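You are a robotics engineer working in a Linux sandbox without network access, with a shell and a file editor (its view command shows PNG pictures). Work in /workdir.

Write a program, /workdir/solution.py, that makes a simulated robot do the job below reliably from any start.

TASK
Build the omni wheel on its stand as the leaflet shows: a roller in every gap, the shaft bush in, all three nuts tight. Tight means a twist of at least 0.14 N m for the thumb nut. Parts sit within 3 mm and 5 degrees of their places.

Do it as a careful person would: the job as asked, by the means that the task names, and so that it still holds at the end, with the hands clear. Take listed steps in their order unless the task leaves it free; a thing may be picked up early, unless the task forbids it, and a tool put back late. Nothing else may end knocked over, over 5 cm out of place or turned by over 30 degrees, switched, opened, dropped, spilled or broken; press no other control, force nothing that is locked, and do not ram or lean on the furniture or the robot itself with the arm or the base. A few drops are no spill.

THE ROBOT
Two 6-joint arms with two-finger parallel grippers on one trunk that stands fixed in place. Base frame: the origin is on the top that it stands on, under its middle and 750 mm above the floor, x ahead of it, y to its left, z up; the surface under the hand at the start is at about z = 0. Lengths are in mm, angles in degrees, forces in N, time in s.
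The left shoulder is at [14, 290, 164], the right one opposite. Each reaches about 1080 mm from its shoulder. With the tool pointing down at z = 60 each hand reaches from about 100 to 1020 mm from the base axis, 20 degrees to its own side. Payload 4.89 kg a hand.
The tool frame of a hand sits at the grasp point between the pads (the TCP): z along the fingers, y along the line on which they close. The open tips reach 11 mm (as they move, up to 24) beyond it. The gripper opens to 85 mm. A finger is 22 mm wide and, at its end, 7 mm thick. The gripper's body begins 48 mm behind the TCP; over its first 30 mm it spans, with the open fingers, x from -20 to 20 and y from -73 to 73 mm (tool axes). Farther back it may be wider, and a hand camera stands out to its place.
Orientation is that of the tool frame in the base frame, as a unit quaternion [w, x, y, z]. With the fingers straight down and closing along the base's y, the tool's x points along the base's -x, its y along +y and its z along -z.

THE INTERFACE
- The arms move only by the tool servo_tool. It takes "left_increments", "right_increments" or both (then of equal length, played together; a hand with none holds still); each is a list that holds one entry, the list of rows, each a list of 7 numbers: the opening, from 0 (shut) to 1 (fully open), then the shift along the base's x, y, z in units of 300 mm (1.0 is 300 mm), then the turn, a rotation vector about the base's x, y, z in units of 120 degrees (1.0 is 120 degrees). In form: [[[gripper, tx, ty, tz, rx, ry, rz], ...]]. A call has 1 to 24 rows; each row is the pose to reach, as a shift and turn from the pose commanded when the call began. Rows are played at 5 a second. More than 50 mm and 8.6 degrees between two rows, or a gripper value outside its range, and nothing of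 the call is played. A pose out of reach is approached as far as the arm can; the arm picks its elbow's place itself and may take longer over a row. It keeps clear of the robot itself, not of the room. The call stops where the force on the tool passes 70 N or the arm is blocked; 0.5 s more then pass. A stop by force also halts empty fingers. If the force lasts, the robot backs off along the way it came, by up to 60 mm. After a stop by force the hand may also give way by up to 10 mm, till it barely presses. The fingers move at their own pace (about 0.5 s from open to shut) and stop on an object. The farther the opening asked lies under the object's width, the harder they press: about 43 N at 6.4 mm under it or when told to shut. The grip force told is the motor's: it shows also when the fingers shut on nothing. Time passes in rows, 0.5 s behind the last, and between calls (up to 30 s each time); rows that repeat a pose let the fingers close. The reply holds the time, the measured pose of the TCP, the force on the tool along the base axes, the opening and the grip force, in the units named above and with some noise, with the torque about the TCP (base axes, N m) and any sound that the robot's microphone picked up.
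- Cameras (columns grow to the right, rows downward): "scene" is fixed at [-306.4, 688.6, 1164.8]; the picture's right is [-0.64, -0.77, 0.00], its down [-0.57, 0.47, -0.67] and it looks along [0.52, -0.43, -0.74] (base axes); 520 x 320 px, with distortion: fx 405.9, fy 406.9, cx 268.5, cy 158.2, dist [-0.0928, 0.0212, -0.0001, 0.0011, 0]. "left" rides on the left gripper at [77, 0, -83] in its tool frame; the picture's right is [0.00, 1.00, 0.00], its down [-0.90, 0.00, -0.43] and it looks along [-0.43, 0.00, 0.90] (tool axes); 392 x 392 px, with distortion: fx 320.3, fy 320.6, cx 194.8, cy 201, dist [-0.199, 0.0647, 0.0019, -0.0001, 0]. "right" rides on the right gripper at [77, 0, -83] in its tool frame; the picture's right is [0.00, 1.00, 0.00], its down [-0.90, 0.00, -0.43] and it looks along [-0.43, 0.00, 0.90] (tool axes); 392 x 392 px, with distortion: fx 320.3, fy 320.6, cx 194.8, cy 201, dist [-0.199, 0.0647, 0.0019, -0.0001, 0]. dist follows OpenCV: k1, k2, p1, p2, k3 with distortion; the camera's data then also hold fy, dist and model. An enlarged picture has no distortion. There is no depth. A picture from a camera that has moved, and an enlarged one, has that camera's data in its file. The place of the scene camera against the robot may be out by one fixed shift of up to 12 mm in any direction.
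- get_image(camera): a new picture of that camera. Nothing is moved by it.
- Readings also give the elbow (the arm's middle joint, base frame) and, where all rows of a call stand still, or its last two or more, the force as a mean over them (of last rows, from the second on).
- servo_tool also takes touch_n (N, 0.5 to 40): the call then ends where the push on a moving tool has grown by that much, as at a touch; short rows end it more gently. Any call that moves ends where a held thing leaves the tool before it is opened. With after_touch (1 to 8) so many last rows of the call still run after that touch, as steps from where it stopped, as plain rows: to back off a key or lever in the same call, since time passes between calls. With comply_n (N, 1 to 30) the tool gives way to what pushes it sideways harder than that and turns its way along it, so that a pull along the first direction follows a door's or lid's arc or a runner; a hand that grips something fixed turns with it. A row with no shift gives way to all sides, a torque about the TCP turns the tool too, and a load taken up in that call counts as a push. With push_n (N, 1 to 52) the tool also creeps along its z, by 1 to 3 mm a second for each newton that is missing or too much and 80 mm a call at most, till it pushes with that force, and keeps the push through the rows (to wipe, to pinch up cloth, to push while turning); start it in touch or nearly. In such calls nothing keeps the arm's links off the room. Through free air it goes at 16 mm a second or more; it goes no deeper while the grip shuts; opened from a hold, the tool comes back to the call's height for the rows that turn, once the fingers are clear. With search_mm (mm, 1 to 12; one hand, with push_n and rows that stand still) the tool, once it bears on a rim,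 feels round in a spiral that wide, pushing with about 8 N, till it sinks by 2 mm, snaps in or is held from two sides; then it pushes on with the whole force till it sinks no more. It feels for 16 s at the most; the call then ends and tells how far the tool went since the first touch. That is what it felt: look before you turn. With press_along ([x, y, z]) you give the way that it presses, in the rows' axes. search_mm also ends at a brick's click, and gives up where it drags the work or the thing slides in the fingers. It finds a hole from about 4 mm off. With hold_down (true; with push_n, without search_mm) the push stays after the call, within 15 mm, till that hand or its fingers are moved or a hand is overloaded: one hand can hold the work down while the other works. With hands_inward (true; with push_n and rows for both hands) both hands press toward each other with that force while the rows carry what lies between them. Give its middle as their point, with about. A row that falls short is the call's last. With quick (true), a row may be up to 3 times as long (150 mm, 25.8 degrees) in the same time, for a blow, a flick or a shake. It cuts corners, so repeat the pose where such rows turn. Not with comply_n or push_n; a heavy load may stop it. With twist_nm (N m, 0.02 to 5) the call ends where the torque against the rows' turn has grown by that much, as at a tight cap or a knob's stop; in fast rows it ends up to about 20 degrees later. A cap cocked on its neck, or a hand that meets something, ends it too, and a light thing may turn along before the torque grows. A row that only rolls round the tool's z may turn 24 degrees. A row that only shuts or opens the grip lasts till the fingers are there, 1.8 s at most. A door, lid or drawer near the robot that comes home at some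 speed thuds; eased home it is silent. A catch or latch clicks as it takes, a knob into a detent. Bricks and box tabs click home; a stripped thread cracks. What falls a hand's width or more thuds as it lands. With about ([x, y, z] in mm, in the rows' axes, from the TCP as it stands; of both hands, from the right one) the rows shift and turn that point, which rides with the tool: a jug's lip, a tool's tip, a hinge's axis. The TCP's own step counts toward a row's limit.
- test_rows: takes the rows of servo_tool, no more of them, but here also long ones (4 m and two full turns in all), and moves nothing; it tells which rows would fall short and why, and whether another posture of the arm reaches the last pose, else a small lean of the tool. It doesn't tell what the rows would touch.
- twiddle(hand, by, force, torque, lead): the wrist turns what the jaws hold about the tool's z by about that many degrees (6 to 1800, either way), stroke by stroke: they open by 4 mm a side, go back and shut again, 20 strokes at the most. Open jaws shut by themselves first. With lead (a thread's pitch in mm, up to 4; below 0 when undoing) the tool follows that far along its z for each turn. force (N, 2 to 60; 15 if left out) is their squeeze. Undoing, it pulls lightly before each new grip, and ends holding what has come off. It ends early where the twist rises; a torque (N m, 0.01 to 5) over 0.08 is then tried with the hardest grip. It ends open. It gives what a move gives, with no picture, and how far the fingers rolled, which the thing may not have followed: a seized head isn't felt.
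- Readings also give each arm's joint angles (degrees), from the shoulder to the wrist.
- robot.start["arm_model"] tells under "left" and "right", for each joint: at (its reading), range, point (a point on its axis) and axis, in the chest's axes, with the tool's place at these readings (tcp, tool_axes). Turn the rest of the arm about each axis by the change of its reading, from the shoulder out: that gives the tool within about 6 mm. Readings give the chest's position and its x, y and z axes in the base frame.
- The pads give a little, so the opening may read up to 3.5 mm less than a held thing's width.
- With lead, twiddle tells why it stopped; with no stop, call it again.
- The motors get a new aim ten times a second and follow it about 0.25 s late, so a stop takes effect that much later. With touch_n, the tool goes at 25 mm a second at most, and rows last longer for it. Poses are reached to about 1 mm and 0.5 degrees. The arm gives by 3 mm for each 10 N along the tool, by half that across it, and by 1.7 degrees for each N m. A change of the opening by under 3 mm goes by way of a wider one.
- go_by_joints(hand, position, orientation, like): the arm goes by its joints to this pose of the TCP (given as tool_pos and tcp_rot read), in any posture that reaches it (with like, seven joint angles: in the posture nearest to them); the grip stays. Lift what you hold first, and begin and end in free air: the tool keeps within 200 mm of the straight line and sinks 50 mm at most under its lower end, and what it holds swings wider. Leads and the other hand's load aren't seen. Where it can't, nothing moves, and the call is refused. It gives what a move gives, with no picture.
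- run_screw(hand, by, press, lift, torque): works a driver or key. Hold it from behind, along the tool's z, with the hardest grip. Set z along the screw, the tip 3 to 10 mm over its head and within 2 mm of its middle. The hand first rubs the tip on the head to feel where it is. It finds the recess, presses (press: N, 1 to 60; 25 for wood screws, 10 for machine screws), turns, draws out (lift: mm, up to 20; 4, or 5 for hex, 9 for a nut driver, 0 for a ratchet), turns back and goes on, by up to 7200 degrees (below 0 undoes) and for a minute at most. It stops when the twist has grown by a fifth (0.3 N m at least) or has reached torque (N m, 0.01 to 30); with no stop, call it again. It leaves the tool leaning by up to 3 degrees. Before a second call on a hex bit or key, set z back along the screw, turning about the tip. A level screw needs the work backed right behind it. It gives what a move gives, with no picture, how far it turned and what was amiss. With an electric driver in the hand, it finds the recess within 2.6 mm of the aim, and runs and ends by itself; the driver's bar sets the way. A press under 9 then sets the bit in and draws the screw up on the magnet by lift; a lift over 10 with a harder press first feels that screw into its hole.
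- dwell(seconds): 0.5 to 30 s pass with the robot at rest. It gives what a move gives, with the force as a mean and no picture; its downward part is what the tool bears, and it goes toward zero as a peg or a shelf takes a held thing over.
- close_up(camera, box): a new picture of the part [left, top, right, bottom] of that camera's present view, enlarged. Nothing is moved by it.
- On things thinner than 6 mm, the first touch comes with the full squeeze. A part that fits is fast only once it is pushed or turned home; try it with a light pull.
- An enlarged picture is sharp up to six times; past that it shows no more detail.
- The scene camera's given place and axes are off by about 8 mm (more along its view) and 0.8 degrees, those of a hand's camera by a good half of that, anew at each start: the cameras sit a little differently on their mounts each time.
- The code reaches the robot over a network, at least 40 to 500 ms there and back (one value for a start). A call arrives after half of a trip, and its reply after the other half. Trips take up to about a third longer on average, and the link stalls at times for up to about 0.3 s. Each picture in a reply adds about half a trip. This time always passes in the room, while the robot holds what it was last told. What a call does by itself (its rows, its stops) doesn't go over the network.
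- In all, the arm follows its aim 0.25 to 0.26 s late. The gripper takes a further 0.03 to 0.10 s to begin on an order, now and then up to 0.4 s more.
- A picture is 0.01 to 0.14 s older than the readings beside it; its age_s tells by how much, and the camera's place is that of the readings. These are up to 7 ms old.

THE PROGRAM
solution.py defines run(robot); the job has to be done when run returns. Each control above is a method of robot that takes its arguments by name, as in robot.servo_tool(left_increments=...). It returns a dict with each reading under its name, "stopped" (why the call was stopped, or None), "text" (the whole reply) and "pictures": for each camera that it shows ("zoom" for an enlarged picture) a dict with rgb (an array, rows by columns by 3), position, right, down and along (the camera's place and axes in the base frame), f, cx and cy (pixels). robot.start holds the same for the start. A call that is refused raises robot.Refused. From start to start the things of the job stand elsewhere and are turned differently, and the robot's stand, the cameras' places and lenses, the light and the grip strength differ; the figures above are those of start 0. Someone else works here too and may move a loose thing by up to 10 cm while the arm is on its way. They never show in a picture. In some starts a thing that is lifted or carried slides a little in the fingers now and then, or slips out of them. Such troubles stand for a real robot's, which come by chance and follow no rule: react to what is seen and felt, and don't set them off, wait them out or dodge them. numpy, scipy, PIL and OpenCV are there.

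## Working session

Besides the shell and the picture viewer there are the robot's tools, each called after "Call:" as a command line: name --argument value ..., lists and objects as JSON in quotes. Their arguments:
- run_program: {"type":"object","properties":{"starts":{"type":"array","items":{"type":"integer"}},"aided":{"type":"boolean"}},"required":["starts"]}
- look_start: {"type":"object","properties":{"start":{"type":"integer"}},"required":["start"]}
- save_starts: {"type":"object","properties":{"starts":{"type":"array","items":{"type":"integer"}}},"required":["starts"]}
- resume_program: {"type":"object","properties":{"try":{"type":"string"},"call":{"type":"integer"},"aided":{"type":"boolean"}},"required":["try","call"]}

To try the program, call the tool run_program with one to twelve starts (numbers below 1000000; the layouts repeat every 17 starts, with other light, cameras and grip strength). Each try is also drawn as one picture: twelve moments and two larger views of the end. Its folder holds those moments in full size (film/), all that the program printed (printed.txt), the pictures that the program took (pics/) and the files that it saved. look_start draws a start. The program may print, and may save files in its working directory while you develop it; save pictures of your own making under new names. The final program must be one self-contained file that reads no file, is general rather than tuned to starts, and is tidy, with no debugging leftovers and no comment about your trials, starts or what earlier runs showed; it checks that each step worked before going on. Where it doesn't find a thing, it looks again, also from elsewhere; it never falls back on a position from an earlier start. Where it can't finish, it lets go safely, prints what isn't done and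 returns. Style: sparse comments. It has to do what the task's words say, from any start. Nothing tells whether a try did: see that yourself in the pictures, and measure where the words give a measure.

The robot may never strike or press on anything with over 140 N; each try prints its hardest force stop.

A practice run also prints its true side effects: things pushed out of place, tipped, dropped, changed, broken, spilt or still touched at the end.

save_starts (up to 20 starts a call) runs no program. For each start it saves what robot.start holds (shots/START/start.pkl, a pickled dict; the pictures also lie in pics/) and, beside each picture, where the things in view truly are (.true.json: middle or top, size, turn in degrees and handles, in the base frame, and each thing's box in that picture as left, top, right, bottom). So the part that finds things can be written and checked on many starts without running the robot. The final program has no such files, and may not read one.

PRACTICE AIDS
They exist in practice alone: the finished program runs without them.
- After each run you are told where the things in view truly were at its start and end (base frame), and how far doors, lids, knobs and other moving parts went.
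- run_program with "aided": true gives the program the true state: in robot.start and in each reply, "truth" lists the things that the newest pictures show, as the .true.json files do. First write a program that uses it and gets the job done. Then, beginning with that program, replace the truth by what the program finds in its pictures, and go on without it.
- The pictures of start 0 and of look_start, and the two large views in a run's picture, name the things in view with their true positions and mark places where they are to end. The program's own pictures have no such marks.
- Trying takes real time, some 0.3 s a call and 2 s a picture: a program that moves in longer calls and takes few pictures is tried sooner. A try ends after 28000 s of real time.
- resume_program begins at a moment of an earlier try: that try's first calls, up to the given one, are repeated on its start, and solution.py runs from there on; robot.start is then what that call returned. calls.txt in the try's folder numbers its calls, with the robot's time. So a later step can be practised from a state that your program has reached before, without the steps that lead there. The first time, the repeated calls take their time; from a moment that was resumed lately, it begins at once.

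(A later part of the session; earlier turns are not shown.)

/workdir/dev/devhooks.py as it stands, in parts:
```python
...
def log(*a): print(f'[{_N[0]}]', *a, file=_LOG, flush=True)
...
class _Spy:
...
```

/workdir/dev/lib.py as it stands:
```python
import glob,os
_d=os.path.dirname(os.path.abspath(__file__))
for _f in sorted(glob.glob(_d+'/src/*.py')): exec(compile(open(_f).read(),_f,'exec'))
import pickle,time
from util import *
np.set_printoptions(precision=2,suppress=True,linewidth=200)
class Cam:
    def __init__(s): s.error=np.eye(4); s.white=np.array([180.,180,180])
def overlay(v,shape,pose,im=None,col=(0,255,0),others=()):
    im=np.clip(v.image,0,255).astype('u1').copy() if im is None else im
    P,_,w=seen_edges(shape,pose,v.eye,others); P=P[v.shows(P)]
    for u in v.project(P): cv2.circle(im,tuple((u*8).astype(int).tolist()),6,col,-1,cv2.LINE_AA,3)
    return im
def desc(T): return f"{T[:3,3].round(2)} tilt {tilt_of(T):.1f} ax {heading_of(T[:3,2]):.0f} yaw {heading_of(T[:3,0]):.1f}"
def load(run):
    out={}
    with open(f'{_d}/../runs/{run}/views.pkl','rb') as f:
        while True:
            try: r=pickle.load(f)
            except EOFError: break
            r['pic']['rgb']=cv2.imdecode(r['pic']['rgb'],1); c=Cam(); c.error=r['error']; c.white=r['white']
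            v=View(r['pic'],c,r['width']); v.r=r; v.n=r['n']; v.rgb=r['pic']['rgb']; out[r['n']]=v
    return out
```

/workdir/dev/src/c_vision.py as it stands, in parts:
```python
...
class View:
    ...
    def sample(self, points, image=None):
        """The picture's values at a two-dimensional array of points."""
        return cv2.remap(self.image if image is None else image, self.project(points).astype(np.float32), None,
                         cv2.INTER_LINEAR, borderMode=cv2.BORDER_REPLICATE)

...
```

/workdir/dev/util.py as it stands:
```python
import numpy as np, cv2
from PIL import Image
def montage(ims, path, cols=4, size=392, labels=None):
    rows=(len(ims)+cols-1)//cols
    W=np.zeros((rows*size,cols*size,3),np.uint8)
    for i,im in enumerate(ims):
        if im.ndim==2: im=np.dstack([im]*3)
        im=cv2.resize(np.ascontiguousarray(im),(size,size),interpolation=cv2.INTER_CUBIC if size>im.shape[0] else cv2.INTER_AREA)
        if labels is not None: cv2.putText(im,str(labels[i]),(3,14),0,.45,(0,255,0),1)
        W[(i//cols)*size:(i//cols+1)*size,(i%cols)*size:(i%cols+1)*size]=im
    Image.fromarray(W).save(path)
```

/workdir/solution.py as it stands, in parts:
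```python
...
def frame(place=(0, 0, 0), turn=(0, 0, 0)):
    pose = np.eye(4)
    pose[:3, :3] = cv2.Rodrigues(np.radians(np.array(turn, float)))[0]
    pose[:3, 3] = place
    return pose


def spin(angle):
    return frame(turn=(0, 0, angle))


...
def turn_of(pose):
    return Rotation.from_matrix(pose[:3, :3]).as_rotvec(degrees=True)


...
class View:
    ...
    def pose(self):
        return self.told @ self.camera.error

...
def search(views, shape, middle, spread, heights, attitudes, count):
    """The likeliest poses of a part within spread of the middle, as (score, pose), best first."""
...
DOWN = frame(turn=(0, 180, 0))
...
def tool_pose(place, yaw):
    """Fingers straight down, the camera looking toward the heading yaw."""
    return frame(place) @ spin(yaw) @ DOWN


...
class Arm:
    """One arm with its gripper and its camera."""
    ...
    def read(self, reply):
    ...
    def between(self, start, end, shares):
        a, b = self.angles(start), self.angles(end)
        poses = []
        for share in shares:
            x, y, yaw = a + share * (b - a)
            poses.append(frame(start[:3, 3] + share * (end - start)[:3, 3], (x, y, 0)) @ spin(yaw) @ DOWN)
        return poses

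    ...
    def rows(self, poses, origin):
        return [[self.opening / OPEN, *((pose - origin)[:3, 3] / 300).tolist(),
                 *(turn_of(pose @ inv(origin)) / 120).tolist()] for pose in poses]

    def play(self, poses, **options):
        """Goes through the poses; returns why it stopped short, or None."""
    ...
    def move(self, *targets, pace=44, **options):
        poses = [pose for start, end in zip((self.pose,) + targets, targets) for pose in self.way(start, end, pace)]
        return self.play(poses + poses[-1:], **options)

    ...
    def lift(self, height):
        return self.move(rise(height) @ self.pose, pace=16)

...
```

Call:
run_program --starts '[0]'

```text
start 0: the program ran to its end; ended at 762 s after 389 calls; force stops 0; side effects: wheel nut0 is still touched; picture: runs/007_start0/film.png
truly, at the start (base frame, mm): roller carrier middle [199.0, 302.0, 16.0], turned 50.0 degrees; rubber roller middle [400.0, -150.0, 22.0], turned -90.0 degrees; rubber roller middle [400.0, -202.0, 22.0], turned -90.0 degrees; rubber roller middle [400.0, -254.0, 22.0], turned -90.0 degrees; rubber roller middle [400.0, -306.0, 22.0], turned -90.0 degrees; rubber roller middle [400.0, -358.0, 22.0], turned -90.0 degrees; rubber roller middle [400.0, -410.0, 22.0], turned -90.0 degrees; carrier cover middle [400.0, 349.0, 13.0], turned -79.0 degrees; roller carrier middle [402.0, 169.0, 16.0], turned 166.0 degrees; rubber roller middle [315.0, -150.0, 22.0], turned -90.0 degrees; rubber roller middle [315.0, -202.0, 22.0], turned -90.0 degrees; rubber roller middle [315.0, -254.0, 22.0], turned -90.0 degrees; rubber roller middle [315.0, -306.0, 22.0], turned -90.0 degrees; rubber roller middle [315.0, -358.0, 22.0],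 turned -90.0 degrees; rubber roller middle [315.0, -410.0, 22.0], turned -90.0 degrees; shaft bush middle [257.0, -320.0, 39.0], turned -8.0 degrees
truly, at the end (base frame, mm): roller carrier middle [199.0, 302.0, 16.0], turned 50.0 degrees; rubber roller middle [325.0, 24.0, 26.0], turned -148.0 degrees; rubber roller middle [280.0, 51.0, 26.0], turned -91.0 degrees; rubber roller middle [238.0, 25.0, 26.0], turned 149.0 degrees; rubber roller middle [236.0, -27.0, 26.0], turned -149.0 degrees; rubber roller middle [282.0, -50.0, 26.0], turned -89.0 degrees; rubber roller middle [323.0, -25.0, 26.0], turned 151.0 degrees; carrier cover middle [281.0, 0.0, 39.0], turned -90.0 degrees; roller carrier middle [402.0, 167.0, 16.0], turned 166.0 degrees; rubber roller middle [335.0, 0.0, 56.0], turned -174.0 degrees; rubber roller middle [308.0, 45.0, 56.0], turned -118.0 degrees; rubber roller middle [257.0, 45.0, 56.0], turned -58.0 degrees; rubber roller middle [230.0, -2.0, 56.0], turned -178.0 degrees; rubber roller middle [257.0, -44.0, 56.0], turned -118.0 degrees; rubber roller middle [306.0, -47.0, 56.0], turned -58.0 degrees; carrier cover middle [444.0, 10.0, 5.0], turned -90.0 degrees
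```

```bash
cd /workdir/runs; d=$(ls -td */ | head -1); echo $d; cut -c1-330 $d/log.txt
```

```text
007_start0/
[3] (228, 440, 30) 0 False (np.float64(59.11667593819685), array([228., 440., 272.]), array([176.67, 354.18, 272.  ]), np.float64(-59.11667593819685))
[4]    < test_rows {} left hand would fall short: row 4, 5, 6 (row 4: the arm would meet the robot's body; short by 36.0 mm and 0.0 degrees; no clear posture reaches the last pose from here; it does with the tool turned by [-21.0, 21.0, 0.0] degrees about the base axes) 
[4] (228, 440, 30) -90 False (np.float64(59.116675938196835), array([228., 440., 272.]), array([176.67, 354.18, 272.  ]), np.float64(-149.11667593819683))
[5]    < test_rows {} left hand would fall short: row 4, 5, 6 (row 4: the arm would meet the robot's body; short by 44.0 mm and 18.0 degrees; no clear posture reaches the last pose from here; it does with the tool turned by [0.0, 30.0, 0.0] degrees about the base axes) 
[5] (228, 440, 30) 120 False (np.float64(59.11667593819681), array([228., 440., 272.]), array([176.67, 354.18, 272.  ]), np.float64(60.88332406180318))
[6]    < test_rows {} left hand would fall short: row 4, 5, 6 (row 4: the arm would meet the robot's body; short by 39.0 mm and 21.0 degrees; no clear posture reaches the last pose from here; it does with the tool turned by [13.0, 7.0, 0.0] degrees about the base axes) 
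[6] (228, 440, 30) -120 False (np.float64(59.11667593819681), array([228., 440., 272.]), array([176.67, 354.18, 272.  ]), np.float64(-179.1166759381968))
[7]    < test_rows {} left hand would fall short: row 4, 5, 6 (row 4: joint 6 at its end (1 is at the shoulder); short by 4.0 mm and 2.0 degrees; no clear posture reaches the last pose from here; it does with the tool turned by [14.0, 4.0, 0.0] degrees about the base axes) 
[7] (210, 334, 30) 0 False (np.float64(20.95863842576159), array([210., 334., 272.]), array([116.62, 298.23, 272.  ]), np.float64(-20.958638425761592))
[8]    < test_rows {} left hand would fall short: row 4, 5, 6 (row 4: the arm would meet the robot's body; short by 3.0 mm and 0.0 degrees; no clear posture reaches the last pose from here; it does with the tool turned by [0.0, 30.0, 0.0] degrees about the base axes) 
[8] (210, 334, 30) -100 False (np.float64(20.958638425761606), array([210., 334., 272.]), array([116.62, 298.23, 272.  ]), np.float64(-120.9586384257616))
[9]    < test_rows {} left hand would fall short: row 4, 5, 6 (row 4: the arm would meet the robot's body; short by 31.0 mm and 16.0 degrees; no clear posture reaches the last pose from here; it does with the tool turned by [3.0, 15.0, 0.0] degrees about the base axes) 
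[9] (210, 334, 130) -100 True (np.float64(20.958638425761606), array([210., 334., 372.]), array([116.62, 298.23, 372.  ]), np.float64(-120.9586384257616))
[10]    < test_rows {} left hand would fall short: row 5, 6 (row 5: the arm would meet the robot's body; short by 33.0 mm and 0.0 degrees; no clear posture reaches the last pose from here; it does with the tool turned by [12.0, 9.0, 0.0] degrees about the base axes) 
[10] (210, 334, 30) 100 False (np.float64(20.95863842576156), array([210., 334., 272.]), array([116.62, 298.23, 272.  ]), np.float64(79.04136157423844))
[11]    < test_rows {} left hand would fall short: row 4, 5, 6 (row 4: the arm would meet the robot's body; short by 29.0 mm and 15.0 degrees; no clear posture reaches the last pose from here; it does with the tool turned by [12.0, -9.0, 0.0] degrees about the base axes) 
[13] blue carrier [199.43 303.01  24.06] tilt 0.9 ax -18 yaw 139.7 0.7859638449048835
[15]    < servo_tool {} left hand out of reach, approached as far as the arm can: row 13 (row 13: the arm would meet the robot's body; short by 2.0 mm and 4.0 degrees) 
[17]    < servo_tool {} left hand out of reach, approached as far as the arm can: row 1 (row 1: the arm would meet the robot's body; short by 7.0 mm and 2.0 degrees) 
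[18]    < servo_tool {} left hand out of reach, approached as far as the arm can: row 1 (row 1: the arm would meet the robot's body; short by 8.0 mm and 2.0 degrees) 
[19]    < servo_tool {} left hand out of reach, approached as far as the arm can: row 1 (row 1: the arm would meet the robot's body; short by 8.0 mm and 2.0 degrees) 
[20]    < servo_tool {} left hand out of reach, approached as far as the arm can: row 1 (row 1: the arm would meet the robot's body; short by 8.0 mm and 2.0 degrees) 
[21]    < servo_tool {'touch_n': 5} left hand out of reach, approached as far as the arm can: row 1 (row 1: the arm would meet the robot's body; short by 4.0 mm and 1.0 degrees) 
[21] at [212.27 303.1  178.5 ] w 85.2 F [ 0.6 -0.7 -0.3] T [-0.04  0.01 -0.01]
[22] gripped [212.27 303.1  178.5 ] w 64.4 F [0.6 0.3 0.1] T [ 0.   -0.01  0.  ]
[23] lifted [211.77 303.6  279.  ] w 64.4 F [ 0.3  0.6 -0.6] T [-0.01 -0.02 -0.01]
[25] inhand [ 0.48 -0.52  0.35] tilt 2.0 ax -180 yaw -0.2 0.04237187203626435 [0.05 0.01 0.23]
[29] err [ 0.73 -0.7   0.59] tilt 0.4 ax 93 yaw 0.1
[30]    < servo_tool {'touch_n': 5} stopped in row 16 (left hand): the force on the tool changed by as much as was asked; the commanded pose now lies on the row's line, as far along as the tool got | STOP
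[30] down [281.37   1.2   57.  ] w 64.4 F [1.1 0.5 0.1] T [-0.05  0.04  0.  ]
[30] plate at [280.75   1.22  53.49] tilt 0.2 ax -110 yaw -120.1
[35] placed [282.43   0.01  44.32] tilt 6.0 ax 116 yaw -120.9 0.024852078589591615
[40] carrier [280.57  -0.22  50.25] tilt 1.7 ax -135 yaw 0.1 0.023262006263365095
[46] roller [ 400.24 -149.45   22.3 ] tilt 88.7 ax 1 yaw -1.2 0.858819035418236
[48] gripped [ 399.8 -150.    50.3] w 30.0 F [0.2 0.  0.2] T [-0.01 -0.01  0.02]
[55] inhand [-0.89  0.29  1.4 ] 0.8213247469810335
[56] down [324.3  25.2  72.6] w 30.0 F [0.3 0.1 0.4] T [0.   0.01 0.  ]
[56] axis below top 4.7951124145218245
[64] roller [ 400.2  -201.62   22.3 ] tilt 88.3 ax 0 yaw 13.6 0.842321287061177
[66] gripped [ 401.2 -201.8   50.9] w 30.0 F [0.3 0.8 1.7] T [0.02 0.   0.02]
[73] inhand [-0.26  0.38  1.42] 0.9169374000935456
[74] down [281.6  50.2  70.4] w 30.0 F [-0.7 -0.3 -0.7] T [-0.01 -0.03  0.03]
[74] axis below top 6.994786242193797
[82] roller [ 400.26 -253.23   22.3 ] tilt 88.1 ax 0 yaw 2.6 0.840023127169848
[84] gripped [ 399.3 -254.2   50.7] w 30.0 F [-0.4  0.   2.9] T [0.03 0.03 0.02]
[91] inhand [0.14 0.6  0.36] 0.889026939843328
[92] down [237.2  24.5  71.5] w 30.0 F [-0.7  0.2 -0.3] T [ 0.02  0.01 -0.01]
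[92] axis below top 5.895655289320587
[100] roller [ 400.51 -305.66   22.3 ] tilt 88.5 ax 0 yaw 15.0 0.8447871152674082
[102] gripped [ 400.1 -304.7   51.2] w 30.0 F [-0.2 -0.1  0.2] T [-0.01  0.01  0.02]
[109] inhand [1.6  0.43 1.01] 0.9197856832381162
[110] down [237.6 -25.6  72.6] w 30.0 F [-0.5  0.4  0.3] T [-0.01  0.04  0.02]
[110] axis below top 4.795546560003338
[118] roller [ 400.01 -357.45   22.3 ] tilt 88.2 ax 0 yaw 11.4 0.8529077972869443
[120] gripped [ 400.1 -358.3   49. ] w 29.8 F [-0.6  0.8  3.8] T [ 0.01  0.02 -0.02]
[127] inhand [ 0.25  0.53 -1.3 ] 0.9309418656954692
[128] down [281.2 -50.2  70.9] w 29.8 F [ 0.  -0.2  0.2] T [ 0.01  0.01 -0.03]
[128] axis below top 6.495438021019105
[136] roller [ 400.22 -409.6    22.3 ] tilt 88.5 ax 1 yaw -2.4 0.810497473493276
[138] gripped [ 400.2 -410.4   49.3] w 30.2 F [-0.9  0.   0.2] T [0.   0.05 0.01]
[145] inhand [-1.6   0.23  3.86] 0.8756968462183385
[146] down [322.9 -23.   72. ] w 30.2 F [-0.5 -0.2  0.4] T [0.02 0.04 0.01]
[146] axis below top 5.395546657343125
[153] grey cover [400.61 349.35  18.18] tilt 0.4 ax 36 yaw 10.9 0.8353882277157678
[160] at [400.87 349.6   26.3 ] w 83.7 F [-0.1  0.1 -1. ] T [0.01 0.02 0.03]
[161] gripped [400.77 349.6   26.5 ] w 73.0 F [ 0.  -0.6  0.3] T [-0.02  0.02  0.  ]
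[162] lifted [401.17 348.6  126.5 ] w 73.0 F [ 0.4  0.2 -0.7] T [ 0.   -0.01  0.03]
[164] inhand [-1.3  -0.15  0.26] tilt 0.3 ax -158 yaw 0.1 0.733663347729603 [ 0.17  0.09 -0.19]
[168] err [ 0.27 -0.29 -0.17] tilt 0.4 ax 85 yaw 0.0
[169] down [281.57   0.9   70.2 ] w 73.0 F [ 0.3  0.4 -0.3] T [-0.02  0.01  0.01]
[169] plate at [280.32   0.77  61.62] tilt 0.3 ax -166 yaw 0.0
[174] placed [279.91   1.39  49.47] tilt 5.8 ax 97 yaw 0.0 0.5334496513689552
[177] orange carrier [402.13 169.3   23.02] tilt 0.5 ax -109 yaw -104.1 0.8585603668027081
[184] at [402.57 169.1   25.9 ] w 82.6 F [-0.3 -1.3  0.8] T [ 0.02 -0.01  0.01]
[185] gripped [402.67 169.    26.1 ] w 72.8 F [-0.8  0.  -0.4] T [-0.01 -0.04 -0.01]
[186]    < servo_tool {} stopped in row 9 (left hand): the held thing left the tool; the commanded pose is now the measured one | STOP
[186] lifted [402.57 169.5  125.8 ] w 64.1 F [0.3 0.  0.7] T [-0.06 -0.03 -0.01]
[188] inhand [ 0.17  2.06 -1.95] tilt 1.8 ax -83 yaw 0.5 0.040324078929324186 [-0.33  0.21 -0.18]
[192] err [ 0.68 -0.69 -0.66] tilt 0.1 ax 93 yaw -0.2
[193] down [278.87   1.3   81.4 ] w 64.1 F [0.2 0.4 0. ] T [-0.03  0.03  0.01]
[193] plate at [280.41   0.14  75.56] tilt 0.4 ax 135 yaw -119.6
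[198] placed [280.16   1.4   74.99] tilt 3.5 ax -67 yaw -120.6 0.035217885215849704
[203] carrier [280.74   0.64  75.65] tilt 2.9 ax -40 yaw 0.5 0.03228790847862711
[209] roller [ 315.04 -149.36   22.3 ] tilt 89.2 ax 1 yaw -8.3 0.8413913051244075
[211] gripped [ 315.9 -149.5   50.1] w 29.9 F [-0.8 -0.3  0.3] T [-0.02  0.03  0.02]
[218] inhand [-0.11  0.48  0.6 ] 0.9597943590539828
[219] down [330.6   1.9  96.8] w 29.9 F [-0.3  0.1 -0.4] T [ 0.02 -0.01 -0.02]
[219] axis below top 5.996085830651637
[227] roller [ 315.32 -201.42   22.3 ] tilt 88.2 ax 0 yaw 4.7 0.8244789561740768
[229] gripped [ 315.7 -202.    49.9] w 30.0 F [-0.7  0.3 -0.7] T [-0.02 -0.01 -0.04]
[236] inhand [-0.77  0.58  0.29] 0.9204588314380276
[237] down [305.3  44.9  97. ] w 30.0 F [ 0.   0.8 -0.6] T [ 0.01  0.01 -0.01]
[237] axis below top 5.7961944531666205
[245] roller [ 315.16 -253.16   22.3 ] tilt 88.5 ax 1 yaw 2.9 0.8324644034140712
[247] gripped [ 314.9 -253.5   49.9] w 30.0 F [-0.5 -0.3  0.5] T [-0.01  0.01  0.  ]
[254] inhand [0.15 0.44 0.48] 0.9352074007462309
[255] down [256.   44.8  97. ] w 30.0 F [-0.3  0.1  0.4] T [ 0.04 -0.01 -0.02]
[255] axis below top 5.795597433003863
[263] roller [ 315.17 -305.72   22.3 ] tilt 88.5 ax 0 yaw 12.8 0.8372667479501648
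[265] gripped [ 314.9 -305.3   49.4] w 30.1 F [0.3 1.4 0.3] T [ 0.02  0.05 -0.03]
[272] inhand [0.05 0.41 0.13] 0.8542254162335156
[273] down [230.5  -0.5  97.6] w 30.1 F [ 0.8  0.2 -0.1] T [ 0.    0.02 -0.03]
[273] axis below top 5.196031533563641
[281] roller [ 315.09 -357.36   22.3 ] tilt 88.7 ax 0 yaw 12.4 0.8597896581287786
[283] gripped [ 315.3 -357.2   50.5] w 29.8 F [0.1 0.4 0.6] T [-0.03 -0.04  0.03]
[290] inhand [ 1.1  -0.3  -0.27] 0.7946922380347448
[291] down [256.2 -42.5  96.6] w 29.8 F [ 0.1 -0.3 -0.5] T [ 0.    0.01 -0.03]
[291] axis below top 6.196303029863188
[299] roller [ 315.16 -409.47   22.3 ] tilt 88.6 ax 1 yaw -3.2 0.8070425326621151
[301] gripped [ 316.  -409.8   49.2] w 30.3 F [ 0.8  0.7 -0.1] T [ 0.   -0.01  0.03]
[308] inhand [-0.33  0.41 -0.61] 0.8662116850929231
[309] down [306.1 -43.3  97. ] w 30.3 F [ 0.4 -0.1  0.6] T [ 0.03  0.01 -0.01]
[309] axis below top 5.795596731962718
[316] white cover [439.52 -18.19   9.42] tilt 0.3 ax -120 yaw 0.4 0.8678236679024175
[323]    < servo_tool {'touch_n': 5} stopped in row 6 (left hand): the force on the tool changed by as much as was asked; the commanded pose now lies on the row's line, as far along as the tool got | STOP
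[323] at [439.37 -17.7   20.9 ] w 82.6 F [-0.9 -0.1  1.1] T [ 0.05 -0.02  0.02]
[324] gripped [440.77 -17.9   25.4 ] w 65.1 F [1.5 0.  8.7] T [ 0.2  -0.18  0.02]
[325]    < servo_tool {} stopped in row 3 (left hand): the held thing left the tool; the commanded pose is now the measured one | STOP
[325] lifted [440.37 -17.8   30.4 ] w 63.9 F [0.9 0.7 0. ] T [-0.02 -0.01  0.03]
[327] inhand [0.49 0.84 0.96] tilt 1.3 ax 140 yaw 1.5 0.16261336508916735 [0.07 0.23 0.07]
[331] err [-0.36  0.31  0.42] tilt 0.1 ax -145 yaw 0.0
[332] down [280.07  -1.7   95.7 ] w 63.9 F [-0.7  0.5 -0.5] T [ 0.02  0.   -0.01]
[332] plate at [280.44  -0.79  87.82] tilt 0.1 ax -145 yaw 0.0
[337] placed [278.83   1.01  85.84] tilt 1.8 ax -37 yaw 1.1 0.2339600822927301
[342] top [280.29   0.12  85.88] tilt 2.1 ax 148 yaw -0.1 0.13626005879781383
[350] bush [ 257.1 -319.    84.3] w 31.5 F [-0.2  0.2 -0.3] T [ 0.02 -0.01  0.01]
[358] bush down [280.8   0.5 110.2] w 31.5 F [-0.9  0.1  2.3] T [ 0.04  0.06 -0.04]
[358] -0.7343073705623198
[366] nut [149.77 -99.27   8.2 ] tilt 0.0 ax -177 yaw 0.0 0.8116473762382774
[372] nut [149.2 -98.9  30.5] w 19.5 F [ 0.  -1.2  0.5] T [-0.02  0.02  0.01]
```

```bash
cd /workdir/dev; cp ../runs/007_start0/views.pkl v007.pkl; python - <<'E'
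from lib import *
V=load('007_start0'); ks=sorted(V); print(ks[-8:])
ims=[V[k].rgb for k in (46,55,164,174)]+[V[k].rgb for k in ks[-6:]]
v=V[ks[-3]]; X,Z=np.meshgrid(308+(np.arange(392)-196)*.1,167-(np.arange(392)-196)*.1); im=v.sample(np.dstack([X,0*X+.2,Z]),v.rgb); im[46::50,::3]=(0,255,0); im[::3,46::50]=(0,255,0); ims.append(im)
v=V[ks[-2]]; X,Z=np.meshgrid(308+(np.arange(392)-196)*.5,189.8+(376-np.arange(392))*.5); im=v.sample(np.dstack([X,0*X+17,Z]),np.clip(v.rgb*1.8,0,255).astype('u1')); im[16::40,::3]=(0,255,0); im[::3,36::40]=(0,255,0); ims.append(im)
montage(ims,'../pics/a.png')
E
```

```text
[342, 348, 357, 366, 379, 383, 386, 389]
```

View /workdir/pics/a.png

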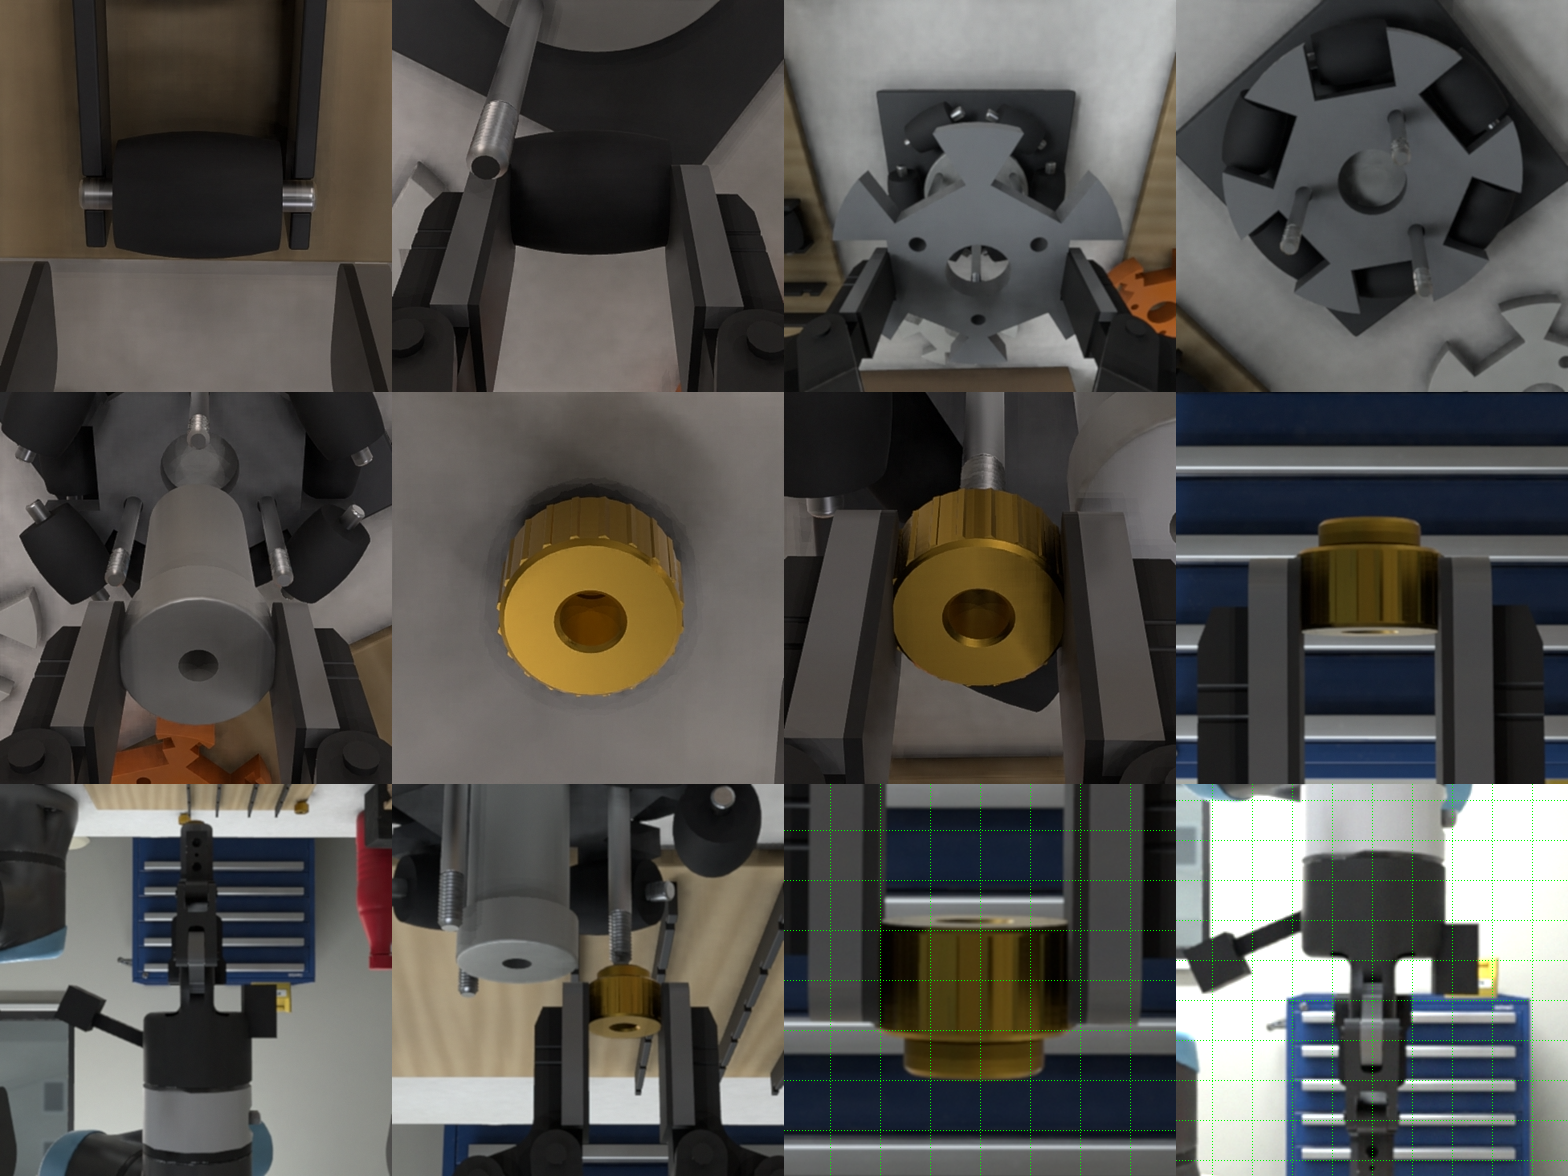

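```bash
cd /workdir/dev
cat > x2.py <<'E'
import re
def run(robot):
    raw=robot; robot=_Spy(robot); L,R=Arm(robot,'left'),Arm(robot,'right')
    L.lift(80); R.move(tool_pose((400,-300,320),0)); L.move(tool_pose((450,400,320),0))
    T=tool_pose((330,-30,150),60)
    def e(tag): log(tag,(R.pose-T)[:3,3],turn_of(R.pose@inv(T)),R.reply['right_joint angles'],R.reply['time'])
    R.move(T); e('arrive')
    for i in range(2): R.read(robot.dwell(seconds=1)); e('dwell')
    for i in range(2): R.play([R.pose]*2); e('still')
    for i in range(8): R.play([T]*3); e('corr')
    for ax in range(3):
        for d in [.4]*6+[-.4]*8+[.4]*2:
            s=np.zeros(3); s[ax]=d; R.play([frame(s)@R.pose]*2); log('step',s,(R.pose-T)[:3,3],turn_of(R.pose@inv(T)))
    out=[]
    for z in(30,110,200):
        for lean in((0,0),(0,15),(0,30),(25,0),(-25,0),(0,-25),(0,-45)):
            for yaw in range(-120,161,35):
                def P(r): return frame((60+r,420,z),(*lean,0))@spin(yaw)@DOWN
                r0=290-242*np.sin(np.radians(lean[1])); rs=r0-np.arange(20)*10
                rep=raw.test_rows(left_increments=[L.rows(L.between(L.pose,P(r0+30),[.25,.5,.75,1])+[P(r) for r in rs],L.pose)])
                m=re.search(r'\(row (\d+): ([^;]*);',rep['text'])
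                out.append((z,lean,yaw,rs[max(0,int(m[1])-5)] if m else None,m[2] if m else rep['text'],rep['text']))
    log(raw.test_rows(left_increments=[L.rows([L.pose],L.pose)]))
    pickle.dump(out,open('reach.pkl','wb'))
E
cat src/*.py devhooks.py x2.py > ../solution.py
```

```text
(no output)
```

Call:
run_program --starts '[0]'

```text
start 0: the program ran to its end; ended at 195 s after 254 calls; force stops 0; side effects: none; picture: runs/008_start0/film.png
truly, at the start (base frame, mm): roller carrier middle [199.0, 302.0, 16.0], turned 50.0 degrees; rubber roller middle [400.0, -150.0, 22.0], turned -90.0 degrees; rubber roller middle [400.0, -202.0, 22.0], turned -90.0 degrees; rubber roller middle [400.0, -254.0, 22.0], turned -90.0 degrees; rubber roller middle [400.0, -306.0, 22.0], turned -90.0 degrees; rubber roller middle [400.0, -358.0, 22.0], turned -90.0 degrees; rubber roller middle [400.0, -410.0, 22.0], turned -90.0 degrees; carrier cover middle [400.0, 349.0, 13.0], turned -79.0 degrees; roller carrier middle [402.0, 169.0, 16.0], turned 166.0 degrees; rubber roller middle [315.0, -150.0, 22.0], turned -90.0 degrees; rubber roller middle [315.0, -202.0, 22.0], turned -90.0 degrees; rubber roller middle [315.0, -254.0, 22.0], turned -90.0 degrees; rubber roller middle [315.0, -306.0, 22.0], turned -90.0 degrees; rubber roller middle [315.0, -358.0, 22.0], turned -90.0 degrees; rubber roller middle [315.0, -410.0, 22.0], turned -90.0 degrees; shaft bush middle [257.0, -320.0, 39.0], turned -8.0 degrees
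truly, at the end (base frame, mm): roller carrier middle [199.0, 302.0, 16.0], turned 50.0 degrees; rubber roller middle [400.0, -150.0, 22.0], turned -90.0 degrees; rubber roller middle [400.0, -202.0, 22.0], turned -90.0 degrees; rubber roller middle [400.0, -358.0, 22.0], turned -90.0 degrees; rubber roller middle [400.0, -410.0, 22.0], turned -90.0 degrees; carrier cover middle [400.0, 349.0, 13.0], turned -79.0 degrees; roller carrier middle [402.0, 169.0, 16.0], turned 166.0 degrees; rubber roller middle [315.0, -150.0, 22.0], turned -90.0 degrees; rubber roller middle [315.0, -358.0, 22.0], turned -90.0 degrees; rubber roller middle [315.0, -410.0, 22.0], turned -90.0 degrees; carrier cover middle [439.0, -19.0, 5.0], turned -90.0 degrees; shaft bush middle [257.0, -320.0, 39.0], turned -8.0 degrees; thumb nut middle [287.0, -477.0, 8.0], turned 80.0 degrees; hub stand middle [280.0, 0.0, 48.0], turned -90.0 degrees; cardboard obstacle middle [569.0, -71.0, 100.0], turned -89.0 degrees; wheel leaflet middle [585.0, 370.0, 133.0], turned -90.0 degrees
```

```bash
cd /workdir/runs; d=$(ls -td */ | head -1); echo $d; cut -c1-200 $d/log.txt; cp $d/reach.pkl ../dev/; python - <<'E'
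import pickle
o=pickle.load(open('../dev/reach.pkl','rb'))
why=sorted({r[4] for r in o}); print(why)
for i in range(0,len(o),9): print(o[i][:2],' '.join(f"{r[3] or 0:4.0f}{'abcdefg'[why.index(r[4])]}" for r in o[i:i+9]))
E
```

```text
008_start0/
[4] arrive [-0.4 -0.6  0.1] [-0.26 -0.02 -0.25] [39.0, 2.1, 0.0, 117.9, 120.0, 90.3, -20.8] 11.6
[5] dwell [-0.3 -0.7  0.2] [-0.2  -0.11 -0.25] [39.0, 2.1, 0.0, 117.9, 120.0, 90.2, -20.8] 13.7
[6] dwell [-0.3 -0.7  0.2] [-0.2  -0.11 -0.25] [39.0, 2.1, 0.0, 118.0, 120.0, 90.2, -20.8] 15.7
[7] still [-0.3 -0.7  0.2] [-0.2  -0.11 -0.25] [39.0, 2.1, 0.0, 118.0, 120.0, 90.2, -20.8] 17.1
[8] still [-0.3 -0.7  0.2] [-0.2  -0.11 -0.25] [39.0, 2.1, 0.0, 117.9, 120.0, 90.2, -20.8] 18.6
[9] corr [0.5 0.3 0.2] [0.14 0.21 0.26] [38.7, 2.2, 0.0, 117.8, 119.9, 89.7, -21.6] 20.2
[10] corr [0.5 0.1 0.1] [-0.06  0.1  -0.1 ] [38.9, 2.2, 0.0, 117.8, 120.0, 90.1, -21.1] 21.8
[11] corr [-0.5  0.2 -0.1] [-0.06  0.1  -0.1 ] [39.0, 2.2, 0.0, 117.9, 120.0, 90.1, -21.0] 23.4
[12] corr [ 0.1 -0.6 -0.3] [ 0.27 -0.24 -0.1 ] [38.8, 1.9, 0.0, 118.3, 120.7, 90.0, -21.1] 24.9
[13] corr [ 0.6  0.4 -0.3] [-0.16  0.04  0.41] [38.9, 2.3, 0.0, 117.8, 120.0, 90.1, -21.5] 26.5
[14] corr [-0.7  0.1  1. ] [-0.06  0.1  -0.1 ] [39.0, 2.1, 0.0, 117.8, 119.9, 90.1, -20.9] 28.0
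[15] corr [ 0.2 -0.4  0. ] [-0.06  0.1  -0.1 ] [38.9, 2.2, 0.0, 118.0, 120.0, 90.1, -21.1] 29.6
[16] corr [ 0.5  0.  -0.2] [ 0.27 -0.24 -0.1 ] [38.8, 2.0, 0.0, 118.3, 120.7, 90.0, -21.1] 31.2
[17] step [0.4 0.  0. ] [ 0.5  0.1 -0.2] [ 0.27 -0.24 -0.1 ]
[18] step [0.4 0.  0. ] [ 0.9  0.5 -0.3] [ 0.27 -0.24 -0.1 ]
[19] step [0.4 0.  0. ] [ 0.9  0.5 -0.3] [ 0.27 -0.24 -0.1 ]
[20] step [0.4 0.  0. ] [ 0.9  0.5 -0.3] [ 0.27 -0.24 -0.1 ]
[21] step [0.4 0.  0. ] [ 1.8  0.  -0.4] [ 0.27 -0.24 -0.1 ]
[22] step [0.4 0.  0. ] [ 2.4  0.7 -0.2] [ 0.27 -0.24 -0.1 ]
[23] step [-0.4  0.   0. ] [ 2.4  0.7 -0.2] [ 0.27 -0.24 -0.1 ]
[24] step [-0.4  0.   0. ] [ 1.9  0.2 -0.4] [ 0.27 -0.24 -0.1 ]
[25] step [-0.4  0.   0. ] [ 1.9  0.2 -0.4] [ 0.27 -0.24 -0.1 ]
[26] step [-0.4  0.   0. ] [ 1.   0.9 -0.6] [ 0.27 -0.24 -0.1 ]
[27] step [-0.4  0.   0. ] [ 0.4  0.  -0.8] [ 0.27 -0.24 -0.1 ]
[28] step [-0.4  0.   0. ] [-0.3  0.8 -0.7] [ 0.27 -0.24 -0.1 ]
[29] step [-0.4  0.   0. ] [-0.3  0.8  0.1] [ 0.27 -0.24 -0.1 ]
[30] step [-0.4  0.   0. ] [-0.3  0.8  0.1] [ 0.27 -0.24 -0.1 ]
[31] step [0.4 0.  0. ] [-0.3  0.8  0.1] [ 0.27 -0.24 -0.1 ]
[32] step [0.4 0.  0. ] [0.6 0.  0.2] [ 0.27 -0.24 -0.1 ]
[33] step [0.  0.4 0. ] [ 0.6  1.4 -0.4] [ 0.27 -0.24 -0.1 ]
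[34] step [0.  0.4 0. ] [ 0.5  1.4 -0.4] [ 0.27 -0.24 -0.1 ]
[35] step [0.  0.4 0. ] [ 1.1  2.  -0.6] [ 0.27 -0.24 -0.1 ]
[36] step [0.  0.4 0. ] [ 0.3  2.8 -0.7] [ 0.27 -0.24 -0.1 ]
[37] step [0.  0.4 0. ] [ 0.3  2.8 -0.7] [ 0.27 -0.24 -0.1 ]
[38] step [0.  0.4 0. ] [ 0.3  2.8 -0.6] [ 0.27 -0.24 -0.1 ]
[39] step [ 0.  -0.4  0. ] [ 0.3  2.8 -0.7] [ 0.27 -0.24 -0.1 ]
[40] step [ 0.  -0.4  0. ] [ 0.3  2.8 -0.6] [ 0.27 -0.24 -0.1 ]
[41] step [ 0.  -0.4  0. ] [-0.6  1.8 -0.6] [ 0.27 -0.24 -0.1 ]
[42] step [ 0.  -0.4  0. ] [ 0.3  1.2 -0.6] [ 0.27 -0.24 -0.1 ]
[43] step [ 0.  -0.4  0. ] [ 0.3  1.2 -0.7] [ 0.27 -0.24 -0.1 ]
[44] step [ 0.  -0.4  0. ] [ 0.3  1.2 -0.7] [ 0.27 -0.24 -0.1 ]
[45] step [ 0.  -0.4  0. ] [ 0.6 -0.3 -0.8] [ 0.27 -0.24 -0.1 ]
[46] step [ 0.  -0.4  0. ] [ 0.6 -0.3 -0.8] [ 0.27 -0.24 -0.1 ]
[47] step [0.  0.4 0. ] [ 0.6 -0.3 -0.8] [ 0.27 -0.24 -0.1 ]
[48] step [0.  0.4 0. ] [ 0.6 -0.3 -0.8] [ 0.27 -0.24 -0.1 ]
[49] step [0.  0.  0.4] [ 0.6 -0.3 -0.8] [ 0.27 -0.24 -0.1 ]
[50] step [0.  0.  0.4] [1.  0.7 0.4] [ 0.27 -0.24 -0.1 ]
[51] step [0.  0.  0.4] [1.  0.7 0.4] [ 0.27 -0.24 -0.1 ]
[52] step [0.  0.  0.4] [0.1 1.2 1.2] [ 0.27 -0.24 -0.1 ]
[53] step [0.  0.  0.4] [ 0.4 -0.2  1.3] [ 0.27 -0.24 -0.1 ]
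[54] step [0.  0.  0.4] [0.1 0.9 1.8] [ 0.27 -0.24 -0.1 ]
[55] step [ 0.   0.  -0.4] [0.8 0.2 1.7] [ 0.27 -0.24 -0.1 ]
[56] step [ 0.   0.  -0.4] [1.  0.2 0.7] [ 0.27 -0.24 -0.1 ]
[57] step [ 0.   0.  -0.4] [1.  0.2 0.7] [ 0.27 -0.24 -0.1 ]
[58] step [ 0.   0.  -0.4] [-0.1  0.9  0.7] [ 0.27 -0.24 -0.1 ]
[59] step [ 0.   0.  -0.4] [ 0.2  0.  -0.1] [ 0.27 -0.24 -0.1 ]
[60] step [ 0.   0.  -0.4] [ 0.2  0.  -0.1] [ 0.27 -0.24 -0.1 ]
[61] step [ 0.   0.  -0.4] [ 0.  -0.1 -1.3] [ 0.27 -0.24 -0.1 ]
[62] step [ 0.   0.  -0.4] [ 0.  -0.1 -1.3] [ 0.27 -0.24 -0.1 ]
[63] step [0.  0.  0.4] [ 0.  -0.1 -1.3] [ 0.27 -0.24 -0.1 ]
[64] step [0.  0.  0.4] [ 0.8  0.5 -1.2] [ 0.27 -0.24 -0.1 ]
[64] {'stopped': None, 'text': 'every row is in reach', 'every row is in reach': '', 'pictures': {}}
['joint 6 at its end (1 is at the shoulder)', "the arm would meet the robot's body"]
(30, (0, 0))  240b  240b  240b  240b  240b  240b  240b  240b  240b
(30, (0, 15))  167b  167b  167b  167b  177b  177b  167b  167b  167b
(30, (0, 30))  139b  149b  129b  109b  129b  139b  149b  139b  119b
(30, (25, 0))  240b  240b  240b  240b  240b  240b  240b  240b  240b
(30, (-25, 0))  240a  200b  210b  210b  220b  230b  210b  210b  210b
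(30, (0, -25))  362b  372b  372b  372b  372b  372b  372b  362b  362b
(30, (0, -45))  421b  421b  421b  421b  421b  421b  421b  421b  421b
(110, (0, 0))  190b  190b  200b  200b  210b  210b  190b  210b  200b
(110, (0, 15))  137b  147b  177b  167b  147b  167b  147b  177b  167b
(110, (0, 30))  119b  129b  149b  139b  119b  129b  129b  139b  139b
(110, (25, 0))  150b  150b  150b  170b  170b  170b  150b  150b  150b
(110, (-25, 0))  240a  220b  230b  220b  210b  210b  220b  230b  220b
(110, (0, -25))  312b  312b  312b  312b  312b  312b  312b  312b  312b
(110, (0, -45))  421b  421b  421b  421b  421b  421b  421b  421b  421b
(200, (0, 0))  150a  180b  180b  180b  170b  150b  170b  180b  180b
(200, (0, 15))  127b  137b  147b  147b  137b  127b  137b  147b  147b
(200, (0, 30))  119b  119b  119b  119b  119b  119b  119b  119b  119b
(200, (25, 0))  120b  140b  130b  120b  100b  110b  140b  130b  120b
(200, (-25, 0))  240a  210b  210b  200b  180b  200b  210b  210b  210b
(200, (0, -25))  252a  252b  252b  252b  252b  252b  252b  252b  252b
(200, (0, -45))  321b  321b  321b  321b  321b  321b  321b  321b  321b
```

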